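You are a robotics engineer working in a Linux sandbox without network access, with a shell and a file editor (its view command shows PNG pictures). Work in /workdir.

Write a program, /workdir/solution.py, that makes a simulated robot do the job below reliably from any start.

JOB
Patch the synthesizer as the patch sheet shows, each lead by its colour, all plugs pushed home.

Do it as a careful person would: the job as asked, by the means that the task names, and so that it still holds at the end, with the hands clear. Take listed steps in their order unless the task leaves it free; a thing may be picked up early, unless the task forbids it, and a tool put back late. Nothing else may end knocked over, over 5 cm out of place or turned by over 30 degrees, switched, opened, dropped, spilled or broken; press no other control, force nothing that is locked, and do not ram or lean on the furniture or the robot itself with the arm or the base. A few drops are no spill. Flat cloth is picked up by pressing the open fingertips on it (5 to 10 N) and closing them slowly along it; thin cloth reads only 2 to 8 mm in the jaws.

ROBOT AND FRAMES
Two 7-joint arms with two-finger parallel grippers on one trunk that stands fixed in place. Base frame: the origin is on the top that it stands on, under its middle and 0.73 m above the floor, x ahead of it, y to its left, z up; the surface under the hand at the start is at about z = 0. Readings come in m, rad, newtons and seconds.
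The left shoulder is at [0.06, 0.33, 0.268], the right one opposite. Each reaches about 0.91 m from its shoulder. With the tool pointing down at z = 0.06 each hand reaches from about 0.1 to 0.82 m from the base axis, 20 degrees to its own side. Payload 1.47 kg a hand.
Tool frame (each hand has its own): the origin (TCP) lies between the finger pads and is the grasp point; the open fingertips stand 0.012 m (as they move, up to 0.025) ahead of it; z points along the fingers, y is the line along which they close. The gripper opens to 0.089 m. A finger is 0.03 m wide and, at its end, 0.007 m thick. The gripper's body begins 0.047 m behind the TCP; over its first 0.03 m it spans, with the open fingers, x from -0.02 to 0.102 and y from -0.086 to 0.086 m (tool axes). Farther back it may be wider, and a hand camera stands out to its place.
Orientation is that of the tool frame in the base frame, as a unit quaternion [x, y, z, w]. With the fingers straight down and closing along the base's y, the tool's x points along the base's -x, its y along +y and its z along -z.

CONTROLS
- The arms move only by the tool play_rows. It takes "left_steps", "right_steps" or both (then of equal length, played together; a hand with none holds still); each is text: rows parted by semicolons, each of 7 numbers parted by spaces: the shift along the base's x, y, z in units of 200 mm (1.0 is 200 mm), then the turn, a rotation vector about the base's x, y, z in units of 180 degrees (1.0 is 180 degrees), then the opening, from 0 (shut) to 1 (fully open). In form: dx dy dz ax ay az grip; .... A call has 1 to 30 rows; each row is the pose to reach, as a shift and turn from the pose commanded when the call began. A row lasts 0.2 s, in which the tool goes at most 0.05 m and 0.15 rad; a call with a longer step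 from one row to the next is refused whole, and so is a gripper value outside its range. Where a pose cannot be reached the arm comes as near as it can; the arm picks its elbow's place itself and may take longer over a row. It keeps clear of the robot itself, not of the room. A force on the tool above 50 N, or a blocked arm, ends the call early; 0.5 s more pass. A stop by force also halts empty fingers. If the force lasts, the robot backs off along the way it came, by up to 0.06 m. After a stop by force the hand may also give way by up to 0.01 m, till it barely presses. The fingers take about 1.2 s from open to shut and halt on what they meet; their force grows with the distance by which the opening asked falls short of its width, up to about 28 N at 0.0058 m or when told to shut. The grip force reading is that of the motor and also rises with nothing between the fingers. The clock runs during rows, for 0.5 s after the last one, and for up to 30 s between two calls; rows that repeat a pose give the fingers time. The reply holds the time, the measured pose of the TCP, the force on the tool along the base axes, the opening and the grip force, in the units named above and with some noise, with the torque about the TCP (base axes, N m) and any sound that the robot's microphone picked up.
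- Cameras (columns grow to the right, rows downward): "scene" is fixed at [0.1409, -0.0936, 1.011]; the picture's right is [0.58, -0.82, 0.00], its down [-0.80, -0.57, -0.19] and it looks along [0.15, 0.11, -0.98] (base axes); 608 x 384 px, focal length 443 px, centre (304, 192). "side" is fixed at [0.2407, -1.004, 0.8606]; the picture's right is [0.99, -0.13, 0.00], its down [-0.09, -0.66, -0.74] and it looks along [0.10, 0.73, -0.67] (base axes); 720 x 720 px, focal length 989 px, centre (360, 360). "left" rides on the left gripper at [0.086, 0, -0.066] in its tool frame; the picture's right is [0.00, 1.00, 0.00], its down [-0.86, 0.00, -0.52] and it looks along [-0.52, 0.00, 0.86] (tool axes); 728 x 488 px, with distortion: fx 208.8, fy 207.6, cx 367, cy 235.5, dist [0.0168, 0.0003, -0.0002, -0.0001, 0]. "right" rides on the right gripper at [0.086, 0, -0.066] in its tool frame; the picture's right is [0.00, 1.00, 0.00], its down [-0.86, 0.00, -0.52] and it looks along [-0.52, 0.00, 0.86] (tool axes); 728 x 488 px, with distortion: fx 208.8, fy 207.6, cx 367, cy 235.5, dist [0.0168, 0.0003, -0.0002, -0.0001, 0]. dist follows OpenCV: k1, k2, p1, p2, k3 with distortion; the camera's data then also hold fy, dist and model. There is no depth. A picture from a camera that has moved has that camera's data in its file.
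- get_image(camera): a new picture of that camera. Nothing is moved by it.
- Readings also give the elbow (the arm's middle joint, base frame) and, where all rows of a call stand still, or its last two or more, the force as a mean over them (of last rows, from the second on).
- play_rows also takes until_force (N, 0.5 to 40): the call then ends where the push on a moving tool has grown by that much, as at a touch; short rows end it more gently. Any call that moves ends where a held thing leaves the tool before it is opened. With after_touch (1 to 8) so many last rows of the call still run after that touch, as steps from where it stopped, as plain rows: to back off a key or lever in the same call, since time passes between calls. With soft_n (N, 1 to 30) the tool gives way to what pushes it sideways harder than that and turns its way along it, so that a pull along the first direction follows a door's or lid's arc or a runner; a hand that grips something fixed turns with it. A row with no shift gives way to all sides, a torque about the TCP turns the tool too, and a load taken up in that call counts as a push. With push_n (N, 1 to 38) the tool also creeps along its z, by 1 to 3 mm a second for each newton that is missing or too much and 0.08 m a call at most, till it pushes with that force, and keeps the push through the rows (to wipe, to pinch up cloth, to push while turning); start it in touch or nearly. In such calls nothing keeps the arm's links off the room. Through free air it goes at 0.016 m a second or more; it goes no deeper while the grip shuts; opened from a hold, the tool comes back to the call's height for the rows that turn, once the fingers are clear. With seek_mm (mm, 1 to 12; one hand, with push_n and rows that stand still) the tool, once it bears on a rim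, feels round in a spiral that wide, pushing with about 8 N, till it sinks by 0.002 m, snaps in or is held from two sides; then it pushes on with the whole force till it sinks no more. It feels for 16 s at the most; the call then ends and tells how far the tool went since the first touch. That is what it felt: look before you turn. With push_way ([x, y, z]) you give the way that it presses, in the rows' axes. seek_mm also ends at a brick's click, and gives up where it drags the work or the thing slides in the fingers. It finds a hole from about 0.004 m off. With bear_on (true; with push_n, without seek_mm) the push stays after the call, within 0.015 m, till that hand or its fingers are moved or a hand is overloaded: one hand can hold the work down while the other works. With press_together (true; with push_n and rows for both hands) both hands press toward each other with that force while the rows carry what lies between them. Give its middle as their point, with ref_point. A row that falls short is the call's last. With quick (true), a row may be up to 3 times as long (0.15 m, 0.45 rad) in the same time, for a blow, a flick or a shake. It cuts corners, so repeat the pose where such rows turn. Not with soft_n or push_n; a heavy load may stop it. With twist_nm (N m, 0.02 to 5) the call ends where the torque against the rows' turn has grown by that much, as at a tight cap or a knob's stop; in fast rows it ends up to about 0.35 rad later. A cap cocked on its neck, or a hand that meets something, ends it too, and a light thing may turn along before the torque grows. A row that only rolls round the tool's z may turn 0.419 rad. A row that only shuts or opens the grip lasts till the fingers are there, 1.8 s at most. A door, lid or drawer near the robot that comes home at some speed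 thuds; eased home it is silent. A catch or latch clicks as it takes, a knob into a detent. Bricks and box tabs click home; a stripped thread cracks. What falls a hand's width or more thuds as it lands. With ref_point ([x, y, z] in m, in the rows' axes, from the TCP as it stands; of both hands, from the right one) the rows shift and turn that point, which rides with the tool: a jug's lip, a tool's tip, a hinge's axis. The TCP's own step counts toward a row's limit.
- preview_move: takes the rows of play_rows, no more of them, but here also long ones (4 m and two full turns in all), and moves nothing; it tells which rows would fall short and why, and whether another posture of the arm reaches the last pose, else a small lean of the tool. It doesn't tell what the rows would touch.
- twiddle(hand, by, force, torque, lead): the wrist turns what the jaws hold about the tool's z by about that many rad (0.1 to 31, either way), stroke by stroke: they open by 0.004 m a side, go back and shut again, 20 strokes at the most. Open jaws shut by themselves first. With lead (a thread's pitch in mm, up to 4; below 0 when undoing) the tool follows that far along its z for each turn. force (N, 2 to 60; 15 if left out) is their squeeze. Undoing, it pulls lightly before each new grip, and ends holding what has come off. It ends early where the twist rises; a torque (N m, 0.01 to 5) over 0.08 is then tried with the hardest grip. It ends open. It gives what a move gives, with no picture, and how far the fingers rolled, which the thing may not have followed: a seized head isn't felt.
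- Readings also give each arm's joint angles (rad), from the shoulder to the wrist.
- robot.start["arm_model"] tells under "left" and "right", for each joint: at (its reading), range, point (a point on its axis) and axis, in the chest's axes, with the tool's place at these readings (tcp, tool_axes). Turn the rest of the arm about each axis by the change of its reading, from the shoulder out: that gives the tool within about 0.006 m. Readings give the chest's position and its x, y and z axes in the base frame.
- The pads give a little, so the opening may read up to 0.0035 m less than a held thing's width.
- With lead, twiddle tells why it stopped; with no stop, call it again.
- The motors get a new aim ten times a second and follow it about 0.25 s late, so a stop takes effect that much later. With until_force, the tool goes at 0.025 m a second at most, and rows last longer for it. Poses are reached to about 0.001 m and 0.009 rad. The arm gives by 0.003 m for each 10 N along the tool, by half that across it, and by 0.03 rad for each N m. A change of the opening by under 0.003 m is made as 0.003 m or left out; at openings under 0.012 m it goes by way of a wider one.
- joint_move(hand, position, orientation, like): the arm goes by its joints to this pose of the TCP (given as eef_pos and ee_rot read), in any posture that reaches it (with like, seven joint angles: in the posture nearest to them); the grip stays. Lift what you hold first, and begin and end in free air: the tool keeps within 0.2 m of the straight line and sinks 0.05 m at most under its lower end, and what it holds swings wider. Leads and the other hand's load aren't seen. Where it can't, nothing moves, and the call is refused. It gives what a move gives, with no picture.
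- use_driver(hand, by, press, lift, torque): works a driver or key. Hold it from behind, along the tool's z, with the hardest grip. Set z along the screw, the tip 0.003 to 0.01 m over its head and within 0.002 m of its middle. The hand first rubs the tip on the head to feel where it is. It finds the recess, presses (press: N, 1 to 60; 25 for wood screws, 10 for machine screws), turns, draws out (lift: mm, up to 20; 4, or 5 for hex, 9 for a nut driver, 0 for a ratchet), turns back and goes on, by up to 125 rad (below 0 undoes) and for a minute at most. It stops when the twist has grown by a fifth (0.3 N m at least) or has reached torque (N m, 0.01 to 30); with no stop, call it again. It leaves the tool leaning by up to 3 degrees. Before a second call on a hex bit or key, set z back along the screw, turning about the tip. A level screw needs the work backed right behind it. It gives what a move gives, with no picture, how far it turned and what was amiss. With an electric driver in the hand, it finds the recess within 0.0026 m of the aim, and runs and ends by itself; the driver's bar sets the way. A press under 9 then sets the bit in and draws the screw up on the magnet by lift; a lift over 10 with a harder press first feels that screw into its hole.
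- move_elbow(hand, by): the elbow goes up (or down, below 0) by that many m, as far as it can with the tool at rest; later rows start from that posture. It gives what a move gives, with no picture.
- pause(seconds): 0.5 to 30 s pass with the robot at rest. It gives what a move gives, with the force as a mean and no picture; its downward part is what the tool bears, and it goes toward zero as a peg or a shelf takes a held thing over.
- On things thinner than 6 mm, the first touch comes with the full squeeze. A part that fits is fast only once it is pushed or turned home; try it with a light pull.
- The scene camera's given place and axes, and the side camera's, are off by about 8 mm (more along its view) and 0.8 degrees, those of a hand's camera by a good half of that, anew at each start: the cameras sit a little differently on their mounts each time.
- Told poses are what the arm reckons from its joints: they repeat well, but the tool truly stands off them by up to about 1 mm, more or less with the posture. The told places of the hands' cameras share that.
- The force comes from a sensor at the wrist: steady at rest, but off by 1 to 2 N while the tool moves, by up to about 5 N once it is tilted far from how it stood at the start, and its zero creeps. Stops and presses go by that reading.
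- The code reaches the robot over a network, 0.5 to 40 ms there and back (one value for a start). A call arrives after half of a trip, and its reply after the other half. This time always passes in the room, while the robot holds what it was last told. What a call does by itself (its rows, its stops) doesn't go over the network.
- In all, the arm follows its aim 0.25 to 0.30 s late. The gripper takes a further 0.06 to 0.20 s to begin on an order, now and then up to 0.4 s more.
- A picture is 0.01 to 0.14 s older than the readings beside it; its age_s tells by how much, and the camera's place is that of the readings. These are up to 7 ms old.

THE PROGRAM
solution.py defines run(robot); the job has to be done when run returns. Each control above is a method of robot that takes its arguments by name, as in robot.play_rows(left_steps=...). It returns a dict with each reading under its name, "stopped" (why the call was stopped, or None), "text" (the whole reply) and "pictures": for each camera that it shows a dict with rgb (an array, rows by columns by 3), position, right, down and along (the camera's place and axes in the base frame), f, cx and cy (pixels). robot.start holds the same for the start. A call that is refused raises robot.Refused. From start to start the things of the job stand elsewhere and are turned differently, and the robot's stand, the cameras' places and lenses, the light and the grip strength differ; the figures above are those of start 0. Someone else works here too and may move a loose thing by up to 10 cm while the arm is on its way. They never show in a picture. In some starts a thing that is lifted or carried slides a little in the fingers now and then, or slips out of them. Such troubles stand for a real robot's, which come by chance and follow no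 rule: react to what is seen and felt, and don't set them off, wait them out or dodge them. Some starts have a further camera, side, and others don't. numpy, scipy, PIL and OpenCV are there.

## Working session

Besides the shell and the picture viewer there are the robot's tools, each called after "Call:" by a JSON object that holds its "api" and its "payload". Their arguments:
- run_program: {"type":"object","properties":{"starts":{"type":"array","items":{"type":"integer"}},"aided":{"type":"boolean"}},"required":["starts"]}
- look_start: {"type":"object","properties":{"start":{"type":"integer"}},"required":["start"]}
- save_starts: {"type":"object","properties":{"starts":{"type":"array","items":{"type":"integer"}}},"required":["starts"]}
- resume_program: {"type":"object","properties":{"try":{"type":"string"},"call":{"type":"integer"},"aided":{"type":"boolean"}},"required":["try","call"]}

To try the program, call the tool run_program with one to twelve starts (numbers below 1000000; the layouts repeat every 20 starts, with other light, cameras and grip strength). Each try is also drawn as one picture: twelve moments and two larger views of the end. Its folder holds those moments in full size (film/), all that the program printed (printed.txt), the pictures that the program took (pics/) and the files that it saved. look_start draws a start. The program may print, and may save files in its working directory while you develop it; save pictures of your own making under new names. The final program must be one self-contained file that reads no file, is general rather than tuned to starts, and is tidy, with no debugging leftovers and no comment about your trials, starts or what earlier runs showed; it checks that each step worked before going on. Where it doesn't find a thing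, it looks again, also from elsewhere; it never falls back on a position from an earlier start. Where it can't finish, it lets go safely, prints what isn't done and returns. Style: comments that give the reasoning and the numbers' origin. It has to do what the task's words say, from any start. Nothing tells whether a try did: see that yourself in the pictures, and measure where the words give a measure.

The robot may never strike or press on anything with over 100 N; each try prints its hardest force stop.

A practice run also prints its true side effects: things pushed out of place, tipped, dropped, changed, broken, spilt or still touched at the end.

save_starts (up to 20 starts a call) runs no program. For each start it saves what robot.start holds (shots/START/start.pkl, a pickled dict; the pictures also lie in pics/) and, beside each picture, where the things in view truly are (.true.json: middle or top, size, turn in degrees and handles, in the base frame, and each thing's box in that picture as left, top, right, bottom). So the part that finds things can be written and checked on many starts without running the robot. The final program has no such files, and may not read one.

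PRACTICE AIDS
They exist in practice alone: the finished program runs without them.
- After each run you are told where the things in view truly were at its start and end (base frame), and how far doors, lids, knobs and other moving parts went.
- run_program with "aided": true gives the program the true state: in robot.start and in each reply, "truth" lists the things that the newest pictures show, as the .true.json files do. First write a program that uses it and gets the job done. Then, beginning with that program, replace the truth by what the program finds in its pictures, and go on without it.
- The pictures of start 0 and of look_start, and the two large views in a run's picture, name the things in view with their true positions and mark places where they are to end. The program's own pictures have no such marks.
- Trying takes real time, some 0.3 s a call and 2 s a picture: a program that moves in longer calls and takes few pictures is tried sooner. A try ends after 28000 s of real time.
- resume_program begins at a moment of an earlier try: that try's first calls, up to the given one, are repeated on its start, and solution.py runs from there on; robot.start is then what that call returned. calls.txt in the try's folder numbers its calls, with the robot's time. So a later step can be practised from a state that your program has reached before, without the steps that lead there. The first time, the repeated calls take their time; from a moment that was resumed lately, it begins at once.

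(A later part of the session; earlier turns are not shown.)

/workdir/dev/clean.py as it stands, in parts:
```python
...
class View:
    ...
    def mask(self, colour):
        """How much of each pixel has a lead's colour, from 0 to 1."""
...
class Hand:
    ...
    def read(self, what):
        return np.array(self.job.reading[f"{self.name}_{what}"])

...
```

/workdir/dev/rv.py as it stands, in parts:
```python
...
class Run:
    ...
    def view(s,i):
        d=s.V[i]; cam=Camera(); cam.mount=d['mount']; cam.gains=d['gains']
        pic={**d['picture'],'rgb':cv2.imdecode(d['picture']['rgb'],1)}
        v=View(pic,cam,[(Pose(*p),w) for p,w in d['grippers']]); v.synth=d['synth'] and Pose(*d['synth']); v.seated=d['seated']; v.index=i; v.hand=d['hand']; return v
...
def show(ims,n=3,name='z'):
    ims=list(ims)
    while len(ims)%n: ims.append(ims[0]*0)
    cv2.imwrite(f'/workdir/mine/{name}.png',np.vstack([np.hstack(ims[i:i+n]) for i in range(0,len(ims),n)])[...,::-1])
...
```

```bash
cd /workdir; cat src/b_see.py
```

```text
# ---------------------------------------------------------------------------------- seeing

class Camera:
    """What has been learnt about a hand's camera."""

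    def __init__(self):
        self.mount = np.zeros(6)  # shift and turn (rad) from its told place, in its own axes
        self.gains = np.ones(3)   # white balance


class View:
    """A hand camera's picture, with the geometry that is needed to measure in it."""

    def __init__(self, picture, camera, grippers):
        """grippers: the pose and the opening of each hand, which may hide things."""
        self.picture, self.camera, self.grippers = picture, camera, grippers
        self.rgb = picture["rgb"].astype(np.float32)
        self.grey = self.rgb.mean(axis=2)
        self.height, self.width = self.grey.shape
        self.focal = np.array([picture["f"], picture["fy"]])
        self.middle = np.array([picture["cx"], picture["cy"]])
        self.masks = {}
        self.place(camera.mount)
        self.covered = self.gripper_mask()

    def place(self, mount):
        told = np.column_stack([self.picture[k] for k in ("right", "down", "along")])
        self.at = self.picture["position"] + told @ mount[:3]
        self.axes = told @ Rotation.from_rotvec(mount[3:]).as_matrix()

    def project(self, points):
        """Pixel and depth of each point."""
        local = to_frame(self, points)
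        depth = local[..., 2]
        x, y = (np.clip(local[..., i] / np.maximum(depth, 1e-3), -8, 8) for i in (0, 1))
        k1, k2, p1, p2, k3 = self.picture["dist"]
        r2 = x * x + y * y
        radial = 1 + r2 * (k1 + r2 * (k2 + r2 * k3))
        bent = np.stack([x * radial + 2 * p1 * x * y + p2 * (r2 + 2 * x * x),
                         y * radial + 2 * p2 * x * y + p1 * (r2 + 2 * y * y)], axis=-1)
        return self.middle + self.focal * bent, depth

    def rays(self, pixels):
        scaled = ((np.asarray(pixels) - self.middle) / self.focal).reshape(-1, 1, 2)
        flat = cv2.undistortPoints(scaled, np.eye(3), np.asarray(self.picture["dist"]))[:, 0]
        return unit(np.column_stack([flat, np.ones(len(flat))])) @ self.axes.T

    def lookup(self, image, points, outside=0):
        """The image's value at the pixel nearest to each point."""
        pixels, depth = self.project(points)
        u, v = np.moveaxis(np.rint(pixels).astype(int), -1, 0)
        inside = (depth > 0.02) & (u >= 0) & (u < self.width) & (v >= 0) & (v < self.height)
        values = image[np.where(inside, v, 0), np.where(inside, u, 0)]
        return np.where(inside if image.ndim == 2 else inside[..., None], values, outside)

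    def rectify(self, image, frame, xs, ys, z):
        """The image as it falls on a level plane: rows along the frame's x, columns along y."""
        grid = np.stack(np.broadcast_arrays(xs[:, None], ys[None], z), axis=-1)
        pixels = self.project(to_world(frame, grid))[0].astype(np.float32)
        return cv2.remap(image, pixels[..., 0], pixels[..., 1], cv2.INTER_LINEAR)

    def gripper_mask(self):
        mask = np.zeros(self.grey.shape, np.uint8)
        mask[390:] = 1  # the camera's own gripper body fills the last rows
        for pose, opening in self.grippers:
            for box in gripper_boxes(opening):
                pixels, depth = self.project(to_world(pose, box_corners(box)))
                if depth.min() > 0.03:
                    cv2.fillConvexPoly(mask, cv2.convexHull(np.rint(pixels).astype(np.int32)), 1)
        return cv2.dilate(mask, np.ones((5, 5), np.uint8)) > 0

    def shows(self, points):
        return ~self.lookup(self.covered, points, True)

    def mask(self, colour):
        """How much of each pixel has a lead's colour, from 0 to 1."""
        if colour not in self.masks:
            rgb = cv2.GaussianBlur(self.rgb * self.camera.gains.astype(np.float32), (0, 0), 0.6)
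            hue, saturation, value = cv2.split(cv2.cvtColor(rgb, cv2.COLOR_RGB2HSV))
            saturation *= value / (value + 6)  # grain alone gives dark pixels a colour
            for name, (own, tolerance, least) in COLOURS.items():
                off = np.abs((hue - own + 180) % 360 - 180)
                self.masks[name] = (np.clip((tolerance - off) / 6 + 0.5, 0, 1)
                                    * np.clip((saturation - least) / 0.2 + 0.5, 0, 1))
        return self.masks[colour]


def balance_white(view, synth):
    """The board is a neutral grey, and the median passes over what lies on it."""
    spots = np.array([(x, y, BOARD_Z) for x in np.arange(-0.145, 0.15, 0.005)
                      for y in np.arange(-0.35, 0.35, 0.005) if x < -0.125 or abs(y) > 0.24])
    spots = to_world(synth, spots)
    spots = spots[view.shows(spots)]
    if len(spots) < 100:
        raise Trouble("too little of the board is in view")
    grey = np.median(view.lookup(view.rgb, spots), axis=0)
    view.camera.gains = grey.mean() / grey


def ring_scores(image, step):
    """Normalised correlation of a rectified picture with a jack's ring."""
    reach = int(0.0115 / step)
    r = np.hypot(*np.mgrid[-reach:reach + 1, -reach:reach + 1]) * step
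    window = (r < 0.0115).astype(np.float32)
    window /= window.sum()
    ring = np.clip(np.minimum(r - RING[0], RING[1] - r) / 0.001 + 0.5, 0, 1)
    ring -= np.sum(ring * window)
    ring /= np.sqrt(np.sum(ring ** 2 * window))
    spread = cv2.filter2D(image ** 2, -1, window) - cv2.filter2D(image, -1, window) ** 2
    # The floor under the spread keeps the grain on a plain surface from scoring.
    return cv2.filter2D(image, -1, ring * window) / np.sqrt(np.maximum(spread, 0) + 9)


def find_panel(view, jacks):
    """Search the whole picture for these jacks' rings: the mean score, and the frame."""
    step = 0.0015
    xs, ys = np.arange(0.0, 0.7, step), np.arange(-0.5, 0.5, step)
    flat = view.rectify(view.grey, Pose(np.zeros(3), np.eye(3)), xs, ys, PANEL_Z)
    # The blur and widening allow for a camera that is not yet calibrated.
    scores = cv2.dilate(np.maximum(ring_scores(flat, step), 0), np.ones((3, 3), np.uint8))
    scores = cv2.GaussianBlur(scores, (0, 0), 0.7)
    best = (0.0, None)
    for yaw in np.arange(-45, 46, 1.5):
        axes = turn(Z, yaw)
        shifts = [np.rint((axes @ JACKS[jack])[:2] / step).astype(int) for jack in jacks]
        total = sum(np.roll(scores, -shift, axis=(0, 1)) for shift in shifts) / len(jacks)
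        i, j = np.unravel_index(total.argmax(), total.shape)
        if total[i, j] > best[0]:
            best = (total[i, j], Pose(np.array([xs[i], ys[j], 0.0]), axes))
    return best


def find_rings(view, synth, jacks, reach):
    """The pixels at the middle of those jacks' rings that show clearly near their places."""
    step, found = 0.0005, {}
    border = int(0.012 / step)
    span = np.arange(-reach - border * step, reach + border * step, step)
    for jack in jacks:
        x, y, z = JACKS[jack]
        rim = [(x + dx, y + dy, z) for dx in (-0.008, 0.008) for dy in (-0.008, 0.008)]
        if not view.shows(to_world(synth, rim)).all():
            continue
        scores = ring_scores(view.rectify(view.grey, synth, x + span, y + span, z), step)
        inner = scores[border:-border, border:-border]
        i, j = np.unravel_index(inner.argmax(), inner.shape)
        if inner[i, j] > 0.72 and 0 < i < len(inner) - 1 and 0 < j < len(inner) - 1:
            fine = [0.5 * (a - c) / (a - 2 * b + c)
                    for a, b, c in (inner[i - 1:i + 2, j], inner[i, j - 1:j + 2])]
            dx, dy = span[[i + border, j + border]] + step * np.array(fine)
            found[jack] = view.project(to_world(synth, (x + dx, y + dy, z)))[0]
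    return found


def fit_panel(sightings, synth, cameras=()):
    """Fit the synthesizer's frame, and these cameras' mounts, to (view, rings) pairs."""
    # The cameras sit about 4 mm and half a degree off their told places.
    expected = np.array([0.004] * 3 + [0.008] * 3)

    def apply(values):
        for camera, mount in zip(cameras, values[3:].reshape(-1, 6)):
            camera.mount = mount * expected
        for view, _ in sightings:
            if view.camera in cameras:
                view.place(view.camera.mount)
        return Pose(synth.at + 0.001 * np.array([*values[:2], 0]), turn(Z, values[2]) @ synth.axes)

    def misses(values):
        frame = apply(values)
        pixels = [view.project(to_world(frame, [JACKS[jack] for jack in rings]))[0]
                  - list(rings.values()) for view, rings in sightings if rings]
        return np.concatenate([np.concatenate(pixels).ravel() / 0.5, values[3:]])

    first = np.concatenate([np.zeros(3)] + [camera.mount / expected for camera in cameras])
    fit = least_squares(misses, first, loss="soft_l1")
    return apply(fit.x), 0.5 * np.median(np.abs(fit.fun))


def sheet_points(across, up):
    """Points on the paper in the sheet's frame, which lies at the middle of its lower edge."""
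    across, up = np.broadcast_arrays(across, up)
    lean = np.radians(SHEET_LEAN)
    return np.stack([up * np.cos(lean), across, up * np.sin(lean)], axis=-1)


def read_sheet(view, synth):
    """The sheet's frame and, for each colour, the two jacks that the sheet draws in it."""
    across = np.array([(2.5 - column) * SHEET_PITCH for _, column in JACKS])
    up = np.array([SHEET_ROWS[row] for row, _ in JACKS])
    rgb = view.rgb * view.camera.gains.astype(np.float32)
    darkest = cv2.GaussianBlur(rgb.min(axis=2), (0, 0), 1.2)
    ink = 1 - darkest / (cv2.dilate(darkest, np.ones((25, 25), np.uint8)) + 1)
    ink[view.covered] = 0

    def inked(places, axes, dy, dup):
        return view.lookup(ink, places[:, None] + sheet_points(across + dy, up + dup) @ axes.T)

    def search(middle, yaws, reach, step):
        """Every jack is drawn as a dot with bare paper beside it, below the header strip."""
        span = np.arange(-reach, reach + step / 2, step)
        places = middle + np.array(list(itertools.product(span, span, [0])))
        best = (-np.inf, None, None)
        for yaw in yaws:
            axes = turn(Z, yaw)
            dots = sum(inked(places, axes, dy, dup) for dy, dup in
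                       ((0.004, 0), (-0.004, 0), (0, 0.004), (0, -0.004))) / 4
            paper = sum(inked(places, axes, dy, dup) for dy, dup in
                        ((0.017, 0), (-0.017, 0), (0.006, -0.014), (-0.006, -0.014))) / 4
            header = inked(places, axes, 0.026, SHEET_HEADER - up)
            scores = np.minimum(dots - paper, 0.5).mean(axis=1) + 0.2 * header.mean(axis=1)
            if scores.max() > best[0]:
                best = (scores.max(), places[scores.argmax()], yaw)
        return best[1:]

    # The sheet stands somewhere behind the board.
    place, yaw = search(to_world(synth, 0.24 * X), range(-24, 25, 4), 0.16, 0.005)
    place, yaw = search(place, yaw + np.arange(-3, 4), 0.008, 0.001)
    sheet = Pose(place, turn(Z, yaw))

    disc = np.array([(dy, dup) for dy in np.linspace(-0.006, 0.006, 7)
                     for dup in np.linspace(-0.005, 0.005, 7)])
    spots = to_world(sheet, sheet_points(across[:, None] + disc[:, 0], up[:, None] + disc[:, 1]))
    if not view.shows(spots).all():
        raise Trouble("part of the sheet is hidden")
    patch = {}
    for colour in COLOURS:
        filled = view.lookup(view.mask(colour), spots).mean(axis=1)
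        patch[colour] = [jack for jack, share in zip(JACKS, filled) if share > 0.55]
        if sorted(row for row, _ in patch[colour]) != ["IN", "OUT"]:
            raise Trouble(f"the sheet's {colour} lead is not clear")
    return sheet, patch


def plug_outline(eye, rays, centres, axes):
    """For each plug and ray: how far the ray passes outside the plug's coloured part, and
    where along the plug it passes."""
    offsets = centres - eye
    cos = axes @ rays.T
    sin = np.sqrt(np.maximum(1 - cos ** 2, 1e-4))
    across = np.abs(np.cross(axes, offsets) @ rays.T) / sin
    along = (cos * (offsets @ rays.T) - np.sum(offsets * axes, axis=1)[:, None]) / sin ** 2

    def cylinder(start, end, radius):
        cap = np.sqrt(np.maximum(radius ** 2 - across ** 2, 0)) * np.abs(cos)
        return np.maximum(across - radius, np.maximum(start - along, along - end) * sin - cap)

    sleeve = np.interp(along, (TAIL, SHOULDER), (0.0028, 0.0043))
    coloured = np.minimum(cylinder(SHOULDER, -SHOULDER, BARREL_RADIUS),
                          cylinder(TAIL - 0.004, SHOULDER, sleeve))
    metal = np.minimum(cylinder(-SHOULDER, COLLAR, 0.006), cylinder(COLLAR, TIP, PIN_RADIUS))
    return np.where(cos < 0, np.maximum(coloured, -metal), coloured), along


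def behind_case(synth, eye, points):
    """Whether the synthesizer stands between the eye and each point."""
    start = to_frame(synth, eye)
    way = to_frame(synth, points) - start
    case = np.array(CASE) + [[-0.003, -0.003, 0], [0.003, 0.003, 0.005]]  # with cheeks and doubt
    ends = (case[:, None] - start) / np.where(way == 0, 1e-9, way)
    enter, leave = ends.min(axis=0).max(axis=-1), ends.max(axis=0).min(axis=-1)
    return (enter < leave) & (enter < 1) & (leave > 0)


class Evidence:
    """The pixels of one view round a point, to compare with the outline of a plug."""

    def __init__(self, view, colour, synth, centre):
        self.eye = view.at
        self.range = np.linalg.norm(centre - view.at)
        pixels = view.project(centre + box_corners(((-0.03,) * 3, (0.03,) * 3)))[0]
        low = np.maximum(pixels.min(axis=0).astype(int), 0)
        high = np.minimum(pixels.max(axis=0).astype(int), (view.width, view.height))
        stride = 2 if self.range < 0.14 else 1
        u, v = (a.ravel() for a in np.meshgrid(*map(np.arange, low, high, (stride, stride))))
        self.pixel = self.range / view.focal[0]
        self.rays = view.rays(np.column_stack([u, v])) if len(u) else np.zeros((0, 3))
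        self.seen = view.mask(colour)[v, u]
        # Where something else may be in front, the lack of colour tells nothing.
        others = sum(view.mask(other)[v, u] for other in COLOURS if other != colour)
        self.hidden = (view.covered[v, u] | (others > 0.3)
                       | behind_case(synth, view.at, view.at + self.rays * (self.range - 0.01)))
        self.keep(np.linalg.norm(np.cross(self.rays, centre - view.at), axis=1) < 0.038)

    def keep(self, chosen):
        self.rays, self.seen, self.hidden = self.rays[chosen], self.seen[chosen], self.hidden[chosen]

    def outline(self, plug):
        return (a[0] for a in plug_outline(self.eye, self.rays, plug.centre[None], plug.axis[None]))

    def misses(self, outside, blur):
        """The colour that the outline predicts, less the colour seen."""
        miss = 0.5 - 0.5 * np.tanh(outside / blur) - self.seen
        return np.where(self.hidden, np.minimum(miss, 0), miss)

    def match(self, plug):
        """The share of the plug in plain view, and how well the colour fills just that outline."""
        outside, along = self.outline(plug)
        inside = outside < -0.6 * self.pixel
        border = (outside > self.pixel) & (outside < self.pixel + 0.004) & (along > TAIL)
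        plain = inside & (~self.hidden | (self.seen > 0.5))
        if plain.sum() < 8 or not border.any():
            return 0.0, 0.0
        return plain.sum() / inside.sum(), self.seen[plain].mean() - self.seen[border].mean()


def fit_plug(views, colour, synth, plug):
    """Refine a plug's pose on its outline in the views. Gives the pose and each view's match."""
    first = plug
    # One view cannot tell depth, so there the plug keeps its height and its slope.
    stiffness = np.array([1, 1, 1 if len(views) > 1 else 400])
    for blur in (0.0022, 0.0):
        evidence = [Evidence(view, colour, synth, plug.centre) for view in views]
        for item in evidence:
            outside, along = item.outline(plug)
            item.keep((outside < 0.005 + 2 * blur) & (along > TAIL))
        base, sideways = plug, np.linalg.svd(plug.axis[None])[2][1:]

        def moved(values):
            return Plug(base.centre + 0.001 * values[:3],
                        unit(base.axis + 0.05 * values[3:5] @ sideways))

        def misses(values):
            trial = moved(values)
            # A threshold makes an outline a little too wide or narrow: one value for each view.
            parts = [item.misses(next(item.outline(trial)) + 0.5 * item.pixel * bias,
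                                 max(blur, item.pixel)) for item, bias in zip(evidence, values[5:])]
            return np.concatenate(parts + [0.3 * values[5:],
                                           25 * stiffness * (trial.centre - first.centre),
                                           0.7 * stiffness * (trial.axis - first.axis)])

        plug = moved(least_squares(misses, np.zeros(5 + len(views)), loss="soft_l1", f_scale=0.3,
                                   ftol=1e-4, max_nfev=25).x)
    return plug, np.array([Evidence(view, colour, synth, plug.centre).match(plug) for view in views])


def is_plug(matches, views_needed=2):
    """Whether enough views show the plug plainly, and none that could see it speaks against it."""
    plain = matches[matches[:, 0] > 0.35, 1]
    return len(plain) >= views_needed and plain.min() > 0.42 and plain.mean() > 0.58


def guess_plug(views, colour, synth, point):
    """The pose near a point whose outline best fills the colour, from all directions."""
    count = np.arange(160)
    z, spin = 1 - (count + 0.5) / 80, count * np.pi * (3 - np.sqrt(5))  # an even spiral
    ways = np.column_stack([np.sqrt(1 - z * z) * np.cos(spin), np.sqrt(1 - z * z) * np.sin(spin), z])
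    axes = np.tile(ways, (5, 1))
    centres = point + axes * np.repeat(np.linspace(-0.010, 0.010, 5), len(ways))[:, None]
    costs = np.zeros(len(axes))
    for view in views:
        item = Evidence(view, colour, synth, point)
        item.keep(slice(None, None, len(item.rays) // 700 + 1))
        if len(item.rays):
            outside = plug_outline(item.eye, item.rays, centres, axes)[0]
            costs += np.mean(item.misses(outside, 0.002) ** 2, axis=1)
    return Plug(centres[costs.argmin()], axes[costs.argmin()])


def find_plugs(views, colour, synth, wanted):
    """The plugs of a colour that two or more views agree on, at the places that wanted allows."""
    # A barrel is three times as thick as its cord: it lies where every view shows thick colour.
    thickness = []
    for view in views:
        solid = cv2.morphologyEx((view.mask(colour) > 0.5).astype(np.uint8), cv2.MORPH_CLOSE,
                                 np.ones((3, 3), np.uint8))
        thickness.append(cv2.distanceTransform(solid, cv2.DIST_L2, 5))
    candidates = []
    for view, thick in zip(views, thickness):
        smooth = cv2.GaussianBlur(thick, (0, 0), 1.5)
        v, u = np.nonzero((smooth == cv2.dilate(smooth, np.ones((11, 11), np.uint8))) & (thick > 2.5))
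        for ray in view.rays(np.column_stack([u, v])) if len(u) else ():
            points = view.at + ray * np.arange(0.08, 0.6, 0.002)[:, None]
            points = points[wanted(points)]
            radii = np.array([other.lookup(image, points) * other.project(points)[1] / other.focal[0]
                              for other, image in zip(views, thickness)])
            score = np.sort(np.where(radii < 0.013, np.minimum(radii, BARREL_RADIUS), 0), axis=0)
            if len(points) and score[-2].max() > 0.004:
                best = (score[-2] + 0.5 * score.sum(axis=0)).argmax()
                candidates.append((score[-2, best], points[best]))
    found, tried = [], []
    for _, point in sorted(candidates, key=lambda candidate: -candidate[0]):
        if len(tried) == 10 or any(np.linalg.norm(point - other) < 0.012 for other in tried):
            continue
        tried.append(point)
        plug, matches = fit_plug(views, colour, synth, guess_plug(views, colour, synth, point))
        if is_plug(matches) and wanted(plug.centre[None])[0]:
            found.append((np.sum(matches[:, 0] * matches[:, 1]), plug))
    plugs = []
    for _, plug in sorted(found, key=lambda entry: -entry[0]):
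        # Lines of sight to two different plugs also cross: a blob can serve only one plug.
        sights = [(view.at, view.at + unit(plug.centre - view.at)) for view in views]
        if not any(segment_distance(plug_points(other, SHOULDER, COLLAR), *sight).min() < 0.006
                   for other in plugs for sight in sights):
            plugs.append(plug)
    return plugs
```

```bash
cd /workdir; cat dev/debug.py; cat rs; cat sm; cat sg; cat dev/ed.py; cat dev/rv.py; ls dev; ls; ls runs 2>/dev/null | tail -20
```

```text
# ======== development wrapper (not part of the final program) ========
import time as _time, pickle as _pickle, traceback as _tb, os as _os
np.set_printoptions(precision=4, suppress=True, linewidth=220)
_LOG = open('log.txt', 'w'); _VIEWS = []; _T0 = _time.time(); _N = [0]; _COL = [None]
def _log(*a):
    print('[%4.0f]' % (_time.time() - _T0), *a, file=_LOG, flush=True)
_print = print
def print(*a, **k):
    if not k: _log('PRINT', *a)
    _print(*a, **k)
def _truth(job, colour=None):
    if 'truth' not in job.robot.start: return []
    r = job.robot.preview_move(left_steps='0 0 0 0 0 0 1')
    return [(t['name'][0], t['centre'], t['yaw'], t['tilt']) for t in r.get('truth', []) if 'plug' in t['name'] and (colour is None or colour in t['name'])]
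def _fmt(p): return 'c%s ax%s' % (p.centre + 0.0085 * p.axis, p.axis.round(3))
_call = Job.call
def _dcall(self, control, **a):
    try: _call(self, control, **a)
    except Trouble as t:
        _log('  REFUSED', control, a, t); raise
    r = self.reading; h = a.get('hand') or ('left' if 'left_steps' in a else 'right')
    extra = [l.replace('the force on the tool changed by as much as was asked; the commanded pose now l','TOUCH|').split('|')[0][:400] for l in r['text'].split('\n') if not l.startswith(('left_', 'right_', 'chest', 'clock')) and 'joints allow' not in l]
    dq = '' if 'like' not in a else 'dq%.2f' % np.abs(np.array(a['like']) - r[h + '_joint angles']).max()
    _N[0] += 1
    if 'heard' in r['text'] or (r['stopped'] and 'as was asked' not in r['stopped']): _log('  NOTE', 't%.0f' % r['clock'], extra)
    _log('   ', control[:5], h[0], '#%d' % _N[0], 't%.0f' % r['clock'], r[h + '_eef_pos'], 'q', np.round(r[h + '_joint angles'], 2), dq, 'F', r[h + '_wrist_force'], 'w', r[h + '_gripper_width'], a.get('until_force', ''), extra or '')
Job.call = _dcall
_look = Hand.look
def _dview(self):
    v = _look(self); v.index = len(_VIEWS); picture = v.picture
    _VIEWS.append(dict(hand=self.name, picture={**picture, 'rgb': cv2.imencode('.jpg', picture['rgb'], [cv2.IMWRITE_JPEG_QUALITY, 97, cv2.IMWRITE_JPEG_SAMPLING_FACTOR, cv2.IMWRITE_JPEG_SAMPLING_FACTOR_444])[1]}, mount=self.camera.mount.copy(), gains=self.camera.gains.copy(),
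                       grippers=[(tuple(p), w) for p, w in v.grippers], synth=self.scene.synth and tuple(self.scene.synth), seated=dict(self.scene.seated)))
    _log('    view', v.index, self.name, v.at.round(3)); return v
Hand.look = _dview
def _wrap(owner, name, show=None, truth=False):
    f = getattr(owner, name) if owner else globals()[name]
    def g(*a, **k):
        t = _time.time()
        if owner: _log(name, *[x for x in a[1:] if isinstance(x, (str, bool)) or (isinstance(x, tuple) and isinstance(x[0], str))])
        try: r = f(*a, **k)
        except Trouble as e:
            _log('  <-', name, 'TROUBLE', e, _truth(a[0]) if truth else ''); raise
        if show: _log('  <-', name, '%.1fs' % (_time.time() - t), show(a, r))
        if truth: _log('     TRUTH', _truth(a[0], next((x for x in a[1:] if isinstance(x, str)), None)))
        return r
    setattr(owner, name, g) if owner else globals().__setitem__(name, g)
def _grip(g): return g and '%s %s open %.3f cost %.2f held %s %s q %s' % (g.hand.name, _fmt(g.plug), g.opening, g.cost, g.held.centre, g.held.axis.round(2), g.joints.round(2))
_SHOW = dict(
    calibrate=(lambda a, r: (a[0].scene.synth.at, a[0].scene.synth.axes[1, 0], [(h.camera.mount, h.camera.gains) for h in a[0].hands]), False),
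    find_patch=(lambda a, r: (a[0].scene.sheet.at, a[0].patch), False),
    survey=(lambda a, r: {c: [_fmt(p) for p in v] for c, v in a[0].scene.loose.items()}, False),
    find_loose=(lambda a, r: [_fmt(p) for p in r], True), take=(lambda a, r: _fmt(in_world(a[1].hand.pose, a[1].hand.held)), True),
    choose_direct=(lambda a, r: r and (_grip(r[0]), r[2]), False), choose_grip=(lambda a, r: _grip(r[0]), False), draw_out=(None, True),
    find_hole=(lambda a, r: r, False), regrip=(None, False), insert=(None, True), push_home=(None, False), plug_in=(None, False), let_go=(None, False), leave=(None, True), inspect=(None, False), lay_down=(None, False), bring=(lambda a, r: r, False))
def _probe(self, look=False):
    colour = _COL[0]
    for h in self.hands:
        if h.held is not None:
            if look: h.look()
            _log('  probe', _fmt(in_world(h.pose, h.held)), _truth(self, colour)); return
    _log('  probe', _truth(self, colour))
Job.probe = _probe
for _n, (_s, _t) in _SHOW.items():
    if hasattr(Job, _n): _wrap(Job, _n, _s, _t)
_fs = Job.follow_synth
def _dfs(self, view, *a):
    b = self.scene.synth; r = _fs(self, view, *a)
    if self.scene.synth is not b: _log('  SYNTH MOVED', view.index, self.scene.synth.at - b.at, self.scene.synth.axes[1, 0] - b.axes[1, 0])
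    elif not r: _log('  synth', view.index, r)
    return r
Job.follow_synth = _dfs
_wrap(None, 'fit_plug', lambda a, r: ([v.index for v in a[0]], a[1], _fmt(r[0]), r[1].round(2).tolist()))
_plug_in = Job.plug_in; _SNAP = []
def _snap(self, colour):
    sc = self.scene; _COL[0] = colour
    _SNAP.append(dict(clock=self.reading['clock'], synth=tuple(sc.synth), sheet=tuple(sc.sheet), seated=dict(sc.seated), loose={c: [tuple(p) for p in v] for c, v in sc.loose.items()}, wall=sc.wall,
                      patch=self.patch, last=dict(self.last_seen), cams=[(h.camera.mount, h.camera.gains) for h in self.hands]))
    _pickle.dump(_SNAP, open('snaps.pkl', 'wb')); _log('SNAP', len(_SNAP) - 1, 'clock', self.reading['clock'])
    return _plug_in(self, colour)
Job.plug_in = _snap
_RESUME = None
def _resumed(robot):
    job = Job(robot); d = _pickle.loads(_RESUME); sc = job.scene
    sc.synth, sc.sheet, sc.seated, sc.wall, job.patch, job.last_seen = Pose(*d['synth']), Pose(*d['sheet']), d['seated'], d.get('wall', d['synth'][0][1] + 0.5), d['patch'], d['last']
    sc.loose = {c: [Plug(*p) for p in v] for c, v in d['loose'].items()}
    for h, (m, g) in zip(job.hands, d['cams']): h.camera.mount, h.camera.gains = m, g
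    [h.choose_parking() for h in job.hands]; job.patch_all(); [h.park() for h in job.hands]; print(job.left_undone())
_run = run
def run(robot):
    try: (_resumed if robot.start['clock'] > 1 else _run)(robot)
    except Exception:
        _log(_tb.format_exc()); _print(_tb.format_exc()[-700:])
    finally:
        _pickle.dump(_VIEWS, open('views.pkl', 'wb')); _log('END')
#!/bin/bash
# rs RUN SNAP [extra.py]: build a debug solution that resumes from a snapshot; prints the call number
cd /workdir; ./build.sh >/dev/null
python3 - "$@" <<'P'
import sys,glob,pickle
d=glob.glob('/workdir/runs/%s*'%sys.argv[1])[0]; s=pickle.load(open(d+'/snaps.pkl','rb'))[int(sys.argv[2])]
t=open('solution.py').read().replace('_RESUME = None','_RESUME = %r'%pickle.dumps(s))
if len(sys.argv)>3: t+=open(sys.argv[3]).read()
open('solution.py','w').write(t)
n=[l.split() for l in open(d+'/calls.txt')]
print(d.split('/')[-1],'clock',s['clock'],[(a[0],a[3]) for a in n if abs(float(a[1])-s['clock'])<0.06])
P
#!/usr/bin/env python3
# sm RUN: one line per attempt
import sys,glob,re
for d in sorted(glob.glob('/workdir/runs/%s*'%sys.argv[1])):
    print('==',d.split('/')[-1],end=''); go=False
    try: L=open(d+'/log.txt').read().split('\n')
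    except OSError: continue
    for l in L:
        l=re.sub(r'^\[ *\d+\] *','',l); o=None
        if m:=re.match(r'SNAP (\d+) clock (\d+)',l): print('\n%s@%s'%m.groups(),end=' '); go=True
        elif m:=re.match(r'plug_in (\w+)',l): o=m.group(1)
        elif m:=re.match(r'<- choose_(direct|grip) \S+ \(?.?(left|right)',l): o=m.group(1)[0]+'-'+m.group(2)[0]
        elif m:=re.match(r"find_hole \('(\w+)', (\d)",l): o=''.join(m.groups())
        elif l.startswith('PRINT'): o='"'+l[6:110]+'"'
        elif l.startswith('NOTE'):
            t=re.match(r'NOTE (t\d+)',l).group(1); o=' '.join(re.findall(r"heard: ([^']*)",l)+re.findall(r"'(the \w+ \w+ leant[^']*)",l))
            if 'first touch' in l: o='s'+o
            elif 'stopped' in l: o+=' '+t+' '+re.search(r"stopped[^:]*: ([^;']*)",l).group(1)
        elif l.startswith('play_') and 'first touch' in l and 'stopped' not in l: o='x'
        elif l.startswith('SYNTH') and go: o=l[:50]
        elif re.match(r'(push_home|draw_out|lay_down|inspect|regrip|REFUSED|Traceback|\w*Error|END)',l): o=l.split()[0]
        elif m:=re.match(r'synth \d+ False',l): o=l
        if o: print(o,end=' ')
    print()
#!/bin/bash
# sg RUN SNAP [regex] [width]: the log of one attempt
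awk -v s="SNAP $2 " -v e="SNAP $(($2+1)) " 'index($0,s){p=1} index($0,e){p=0} p' /workdir/runs/$1*/log.txt | sed -E "s/^\[ *[0-9]+\] *//; s/'hardest press.*//; s/dq0.0[0-3]//; s/\['stopped in row ([0-9]+) \((left|right) hand\): /[r\1 /; s/  +/ /g" | grep -E "${3:-.}" | cut -c1-${4:-200}
A,B,C,D,G='src/a_head.py','src/b_see.py','src/c_move.py','src/d_job.py','dev/debug.py'
def sub(path, a, b, n=1):
    s=open(path).read(); assert s.count(a)>=1, (path,a[:60]); open(path,'w').write(s.replace(a,b,n))
def cut(path, start, end, new=''):
    s=open(path).read(); i=s.index(start); j=s.index(end,i) if end else len(s); open(path,'w').write(s[:i]+new+s[j:])
import pickle,json,time,sys,glob,os
exec(open('/workdir/dev/clean.py').read())
np.set_printoptions(precision=4,suppress=True,linewidth=200)
class Run:
    def __init__(s,name):
        s.dir=glob.glob(f'/workdir/runs/{name}*')[0]; s.V=pickle.load(open(s.dir+'/views.pkl','rb'))
    def view(s,i):
        d=s.V[i]; cam=Camera(); cam.mount=d['mount']; cam.gains=d['gains']
        pic={**d['picture'],'rgb':cv2.imdecode(d['picture']['rgb'],1)}
        v=View(pic,cam,[(Pose(*p),w) for p,w in d['grippers']]); v.synth=d['synth'] and Pose(*d['synth']); v.seated=d['seated']; v.index=i; v.hand=d['hand']; return v
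def crop(v,centre,half=0.06,size=480,plugs=(),colour=None,gain=1.4,cover=False):
    uv,d=v.project(centre); r=half*208/d; k=size/(2*r)
    u,w=np.meshgrid(uv[0]+(np.arange(size)-size/2)/k,uv[1]+(np.arange(size)-size/2)/k); u=u.astype(np.float32); w=w.astype(np.float32)
    src=v.rgb*gain if colour is None else np.dstack([v.mask(colour)*255]*2+[v.covered*120.]).astype(np.float32)
    im=np.clip(cv2.remap(src,u,w,cv2.INTER_CUBIC),0,255).astype(np.uint8)
    rays=v.rays(np.c_[u.ravel(),w.ravel()].astype(float))
    for p,c in zip(plugs,((255,0,255),(0,255,255),(255,255,255))):
        o=plug_outline(v.at,rays,p.centre[None],p.axis[None])[0].reshape(size,size)
        cs,_=cv2.findContours((o<0).astype(np.uint8),cv2.RETR_LIST,cv2.CHAIN_APPROX_NONE); cv2.drawContours(im,cs,-1,c,1)
        t=(v.project(p.centre+TIP*p.axis)[0]-uv)*k+size/2; cv2.circle(im,tuple(int(a) for a in t),3,c,1)
    return im
def show(ims,n=3,name='z'):
    ims=list(ims)
    while len(ims)%n: ims.append(ims[0]*0)
    cv2.imwrite(f'/workdir/mine/{name}.png',np.vstack([np.hstack(ims[i:i+n]) for i in range(0,len(ims),n)])[...,::-1])
def full(r,idx,n=2,gain=1.2,name='z',scale=1):
    ims=[]
    for i in idx:
        im=np.clip(r.view(i).rgb*gain,0,255).astype(np.uint8)
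        if scale!=1: im=cv2.resize(im,None,fx=scale,fy=scale,interpolation=cv2.INTER_AREA)
        cv2.putText(im,str(i),(5,20),0,0.6,(255,255,0),2); ims.append(im)
    show(ims,n,name)
base0.py
base1.py
clean.py
debug.py
e1.py
e2.py
e3.py
e4.py
e5.py
e6.py
ed.py
h1.py
h10.py
h11.py
h12.py
h2.py
h3.py
h4.py
h5.py
h6.py
h7.py
h8.py
h9.py
k1.py
k2.py
kin.py
m1.py
m2.py
m3.py
m4.py
m5.py
m6.py
old
old2
old3
old4
pp.py
rv.py
t1.py
t2.py
t3.py
t4.py
t5.py
v1.py
v2.py
x_look.py
build.sh
dev
lg
mine
mont.py
pics
rs
runs
sg
shots
sm
solution.py
src
start0
004_start0
005_start0
007_start0
008_start0
009_start0
010_start0
011_start0
012_start0
013_start0
014_start0
015_start0
016_start1
016_start2
017_start1
017_start2
018_start2
019_start12
019_start2
019_start7
019_start9
```

```bash
cd /workdir; cp -r src dev/old5; ./sm 019; grep -n "fit_plug" runs/019_start2/log.txt | grep -E "\(\[[0-9]+\], " | cut -c1-200 | head -30
```

```text
== 019_start12
0@88 red d-r OUT3 s ssnap 
1@171 red g-r regrip SYNTH MOVED 28 [0.0018 0.0011 0.    ] -0.000476452 IN0 s ssnap 
2@334 green d-l SYNTH MOVED 36 [-0.0007 -0.0023  0.    ] -0.002710 IN3 s ssnap 
3@471 green g-l regrip OUT5 s ssnap 
4@627 blue d-l IN2 s ssnap 
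5@737 blue g-r REFUSED "Trouble: the robot refused a move: it found no way there; nothing moved." 
6@773 blue g-r REFUSED "Trouble: the robot refused a move: it found no way there; nothing moved." 
7@797 blue g-r REFUSED "Trouble: the robot refused a move: it found no way there; nothing moved." 
8@826 yellow d-r IN5 s x push_home snap 
9@932 yellow g-r draw_out 
10@994 yellow SYNTH MOVED 80 [0.001  0.0018 0.    ] 0.0013479627 g-r regrip OUT1 s ssnap inspect 
11@1197 blue g-r  t1236 the force on the tool passed its limit at 50 N (the readings are from after the stop) "Trouble: the right arm was stopped: stopped (right hand): the force on the tool passed its limit at 50 N" 
12@1247 blue g-r regrip OUT0 s s push_home snap inspect "All four leads are patched." END 
== 019_start2the left forearm leant on something, up to 40 N t33 the arm was blocked (forearm on something outside) "Trouble: the left arm was stopped: stopped in row 6 (left hand): the arm was blocked (forearm on somethi" 
0@124 red d-r OUT3 s x push_home snap 
1@243 red REFUSED "Looking for the red lead: the robot refused a move: it found no way there; nothing moved." REFUSED "Looking for the red lead: the robot refused a move: it found no way there; nothing moved." g-r "Trouble: the red plug is not where it was." 
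2@309 red g-r regrip IN0 s x push_home snap 
3@463 green d-r IN3 s ssnap 
4@566 green g-l "Trouble: the green plug is not where it was." 
5@614 green g-l "Trouble: the green plug is not where it was." 
6@688 green g-l "Trouble: the green plug is not where it was." 
7@766 blue g-l draw_out 
8@840 blue g-l draw_out 
9@904 blue g-l draw_out 
10@981 blue g-r regrip thud OUT0 s x push_home snap 
11@1156 blue g-l draw_out 
12@1223 blue g-l regrip "Trouble: the left arm has no room for a straight move." lay_down  t1341 the force on the tool passed its limit at 50 N (the readings are from after the stop) "Letting go: the right arm was stopped: stopped in row 4 (right hand): the force on the tool passed its l" 
13@1341 blue "A cord has caught on the right hand." thud t1373 the held thing left the tool "Looking for the blue lead: the right arm was stopped: stopped (right hand): the held thing left the tool" g-r "Trouble: the blue plug is not where it was." 
14@1426 blue g-r "Trouble: something lies under the fingers." 
15@1486 blue g-r "Trouble: something lies under the fingers." 
16@1540 blue g-r "Trouble: something lies under the fingers." 
17@1597 yellow d-r IN5 s ssnap 
18@1715 yellow g-l draw_out 
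19@1786 yellow "Trouble: the left arm has no clear way back." 
20@1801 yellow g-r regrip OUT1 s x push_home snap inspect 
21@2032 green g-r "Trouble: something lies under the fingers." 
22@2085 green g-r "Trouble: something lies under the fingers." 
23@2139 green the left forearm leant on something, up to 54 N t2164 the arm was blocked (forearm on something outside) "Looking for the green lead: the left arm was stopped: stopped (left hand): the arm was blocked (forearm " "Looking for the green lead: the left hand finds no place to look from." g-r "Trouble: something lies under the fingers." 
24@2263 blue g-r regrip IN2 s x push_home snap inspect 
25@2481 green g-r "Trouble: something lies under the fingers." 
26@2530 green g-r "Trouble: something lies under the fingers." 
27@2587 green g-l "Trouble: something lies under the fingers." inspect 
28@2671 green g-r "Trouble: something lies under the fingers." 
29@2717 green the left forearm leant on something, up to 55 N t2735 the arm was blocked (forearm on something outside) "Looking for the green lead: the left arm was stopped: stopped (left hand): the arm was blocked (forearm " "Looking for the green lead: the left hand finds no place to look from." g-r "Trouble: something lies under the fingers." 
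30@2825 green g-l "Trouble: something lies under the fingers." inspect "Not done: no green plug is in the OUT jack 6." END 
== 019_start7
0@76 red d-r OUT3 s ssnap 
1@161 red g-r regrip SYNTH MOVED 26 [-0.0019 -0.0005  0.    ] 0.0012623 IN0 s ssnap 
2@320 green SYNTH MOVED 29 [0.0019 0.0014 0.    ] 0.0006097917 d-l IN3 s x push_home snap 
3@443 green g-l regrip OUT5 s s push_home snap 
4@604 blue d-l IN2 s ssnap 
5@721 blue g-r regrip OUT0 s s push_home snap 
6@894 yellow d-r IN5 s ssnap 
7@999 yellow g-l draw_out 
8@1066 yellow g-r regrip OUT1 s s push_home snap inspect "All four leads are patched." END 
== 019_start9
0@71 red d-r OUT3 s ssnap 
1@176 red g-r regrip IN0 s x push_home snap 
2@352 green d-l IN3 s ssnap 
3@470 green g-l regrip OUT5 s ssnap 
4@637 blue d-l OUT0 s x push_home inspect "The blue plug is no longer in its jack." 
5@827 blue g-l regrip "A cord has tugged at the hand." "A cord has tugged at the hand." "A cord has tugged at the hand." "A cord has tugged at the hand." "A cord has tugged at the hand." "Trouble: the cord is caught." lay_down "A cord has tugged at the hand." "A cord has tugged at the hand." "A cord has tugged at the hand." "Laying the blue plug down: the cord is caught." 
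6@958 blue g-l "Trouble: something lies under the fingers." 
7@1012 blue g-l "Trouble: something lies under the fingers." 
8@1068 blue g-l "Trouble: something lies under the fingers." 
9@1124 yellow d-r IN5 s ssnap 
10@1225 yellow g-l REFUSED "Trouble: the robot refused a move: it found no way there; nothing moved." 
11@1270 yellow g-l REFUSED "Trouble: the robot refused a move: it found no way there; nothing moved." 
12@1314 yellow g-l REFUSED "Trouble: the robot refused a move: it found no way there; nothing moved." inspect 
13@1394 blue g-l "Trouble: something lies under the fingers." 
14@1449 blue g-l "Trouble: something lies under the fingers." 
15@1513 blue g-l regrip "A cord has tugged at the hand." "A cord has tugged at the hand." "A cord has tugged at the hand." "A cord has tugged at the hand." "A cord has tugged at the hand." "Trouble: the cord is caught." lay_down "A cord has tugged at the hand." "A cord has tugged at the hand." "A cord has tugged at the hand." "Laying the blue plug down: the cord is caught." 
16@1642 blue g-l "Trouble: something lies under the fingers." 
17@1692 yellow g-l REFUSED "Trouble: the robot refused a move: it found no way there; nothing moved." 
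18@1738 yellow g-l REFUSED "Trouble: the robot refused a move: it found no way there; nothing moved." 
19@1785 yellow g-l REFUSED "Trouble: the robot refused a move: it found no way there; nothing moved." inspect 
20@1857 blue g-l "Trouble: something lies under the fingers." 
21@1911 blue g-l regrip "A cord has tugged at the hand." thud t1990 TOUCH "Trouble: something is in the other hand's way." 
22@1996 blue d-l OUT0 s ssnap 
23@2097 blue g-r REFUSED "Trouble: the robot refused a move: it found no way there; nothing moved." 
24@2132 blue g-r REFUSED "Trouble: the robot refused a move: it found no way there; nothing moved." 
25@2174 blue g-r REFUSED "Trouble: the robot refused a move: it found no way there; nothing moved." 
26@2218 yellow g-l draw_out "A cord has caught on the left hand." 
27@2290 yellow g-l REFUSED "Trouble: the robot refused a move: it found no way there; nothing moved." 
28@2338 yellow g-l regrip OUT1 s ssnap inspect 
29@2546 blue g-r regrip IN2 s x push_home snap inspect "All four leads are patched." END 
164:[  91]   <- fit_plug 0.1s ([23], 'red', 'c[ 0.2752 -0.3688  0.0165] ax[-1.   -0.01  0.  ]', [[1.0, 0.98]])
269:[ 204]   <- fit_plug 0.1s ([35], 'red', 'c[ 0.3773 -0.2711  0.0766] ax[-0.353 -0.921 -0.162]', [[1.0, 0.2]])
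311:[ 222]   <- fit_plug 0.0s ([40], 'red', 'c[ 0.3605 -0.3051  0.0341] ax[-0.369 -0.738 -0.565]', [[1.0, 0.89]])
423:[ 360]   <- fit_plug 0.1s ([48], 'green', 'c[0.2705 0.2066 0.0165] ax[-1.    -0.014  0.   ]', [[1.0, 0.78]])
502:[ 445]   <- fit_plug 0.1s ([56], 'green', 'c[0.271  0.1947 0.0163] ax[-0.453  0.881 -0.135]', [[0.99, 0.55]])
568:[ 483]   <- fit_plug 0.1s ([61], 'green', 'c[0.2747 0.1845 0.0171] ax[-0.532  0.831 -0.161]', [[0.96, 0.46]])
632:[ 521]   <- fit_plug 0.1s ([66], 'green', 'c[0.2693 0.1947 0.0189] ax[-0.522  0.837 -0.166]', [[1.0, 0.57]])
687:[ 551]   <- fit_plug 0.0s ([71], 'blue', 'c[0.2731 0.1548 0.0165] ax[-1.   -0.01 -0.  ]', [[0.87, 0.9]])
743:[ 596]   <- fit_plug 0.0s ([76], 'blue', 'c[0.3632 0.2028 0.0165] ax[-0.968  0.249 -0.   ]', [[0.82, 0.94]])
808:[ 640]   <- fit_plug 0.0s ([81], 'blue', 'c[0.3379 0.1628 0.0165] ax[-0.969  0.247 -0.   ]', [[0.94, 0.94]])
865:[ 687]   <- fit_plug 0.1s ([86], 'blue', 'c[0.2873 0.1754 0.0165] ax[-0.977  0.215  0.   ]', [[1.0, 0.91]])
994:[ 892]   <- fit_plug 0.0s ([94], 'blue', 'c[0.2927 0.1149 0.0297] ax[-0.863  0.203 -0.463]', [[1.0, 0.94]])
1048:[ 940]   <- fit_plug 0.1s ([99], 'blue', 'c[0.2926 0.154  0.0214] ax[-0.845  0.479 -0.237]', [[1.0, 0.87]])
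1152:[1101]   <- fit_plug 0.1s ([104], 'blue', 'c[ 0.5351 -0.2418  0.0328] ax[-0.014  0.213  0.977]', [[0.8, 0.72]])
1203:[1130]   <- fit_plug 0.1s ([109], 'blue', 'c[ 0.549  -0.2655  0.0147] ax[ 0.599 -0.8    0.038]', [[1.0, 0.71]])
1251:[1155]   <- fit_plug 0.1s ([114], 'blue', 'c[ 0.5458 -0.2636  0.0149] ax[ 0.57  -0.82   0.044]', [[0.96, 0.87]])
1300:[1181]   <- fit_plug 0.1s ([119], 'blue', 'c[ 0.5499 -0.2658  0.0154] ax[ 0.59  -0.806  0.051]', [[0.98, 0.91]])
1358:[1228]   <- fit_plug 0.1s ([124], 'yellow', 'c[ 0.2749 -0.3174  0.0165] ax[-1.    -0.008 -0.   ]', [[1.0, 0.99]])
1436:[1327]   <- fit_plug 0.1s ([132], 'yellow', 'c[ 0.2747 -0.2585  0.017 ] ax[-0.978 -0.125 -0.165]', [[1.0, 0.96]])
1514:[1394]   <- fit_plug 0.1s ([137], 'yellow', 'c[ 0.3088 -0.3186  0.0174] ax[-0.809 -0.567 -0.156]', [[1.0, 0.98]])
1654:[1636]   <- fit_plug 0.0s ([150], 'green', 'c[0.41   0.1142 0.0366] ax[-0.18   0.714 -0.676]', [[1.0, 0.92]])
1700:[1675]   <- fit_plug 0.0s ([155], 'green', 'c[0.4111 0.115  0.0356] ax[-0.182  0.717 -0.673]', [[0.96, 0.76]])
1781:[1764]   <- fit_plug 0.1s ([162], 'green', 'c[0.4113 0.1133 0.038 ] ax[-0.188  0.706 -0.683]', [[0.91, 0.73]])
1834:[1799]   <- fit_plug 0.0s ([167], 'blue', 'c[ 0.5546 -0.2692  0.0149] ax[ 0.836 -0.549  0.009]', [[1.0, 0.69]])
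1977:[2066]   <- fit_plug 0.0s ([180], 'green', 'c[0.4083 0.1137 0.0369] ax[-0.199  0.735 -0.648]', [[1.0, 0.92]])
2022:[2104]   <- fit_plug 0.0s ([185], 'green', 'c[0.4095 0.1126 0.0367] ax[-0.192  0.711 -0.677]', [[0.86, 0.75]])
2066:[2146]   <- fit_plug 0.1s ([190], 'green', 'c[0.4111 0.1145 0.0365] ax[-0.145  0.73  -0.668]', [[0.67, 0.94]])
2139:[2199]   <- fit_plug 0.0s ([200], 'green', 'c[0.4095 0.1122 0.0353] ax[-0.196  0.714 -0.672]', [[1.0, 0.91]])
2210:[2278]   <- fit_plug 0.0s ([207], 'green', 'c[0.4085 0.1133 0.0376] ax[-0.188  0.709 -0.679]', [[1.0, 0.92]])
2258:[2324]   <- fit_plug 0.0s ([212], 'green', 'c[0.4093 0.1145 0.0378] ax[-0.199  0.722 -0.663]', [[1.0, 0.92]])
```

```bash
cd /workdir; cat > dev/c1.py <<'E'
exec(open('/workdir/dev/rv.py').read())
r=Run('019_start2')
ims=[]
for i in (48,56,61,66):
    v=r.view(i)
    im=np.clip(v.rgb*1.6,0,255).astype(np.uint8)
    ims.append(im)
    rgb = cv2.GaussianBlur(v.rgb * v.camera.gains.astype(np.float32), (0, 0), 0.6)
    h,s,val=cv2.split(cv2.cvtColor(rgb, cv2.COLOR_RGB2HSV)); s=s*val/(val+6)
    m=np.clip((31-np.abs(h-126))/6+.5,0,1)*np.clip((s-.42)/.2+.5,0,1)
    ims.append(np.dstack([m*255,v.mask('green')*255,m*255]).astype(np.uint8))
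show([cv2.resize(i,None,fx=.75,fy=.75,interpolation=cv2.INTER_AREA) for i in ims],2)
E
python3 dev/c1.py
```

```text
(no output)
```

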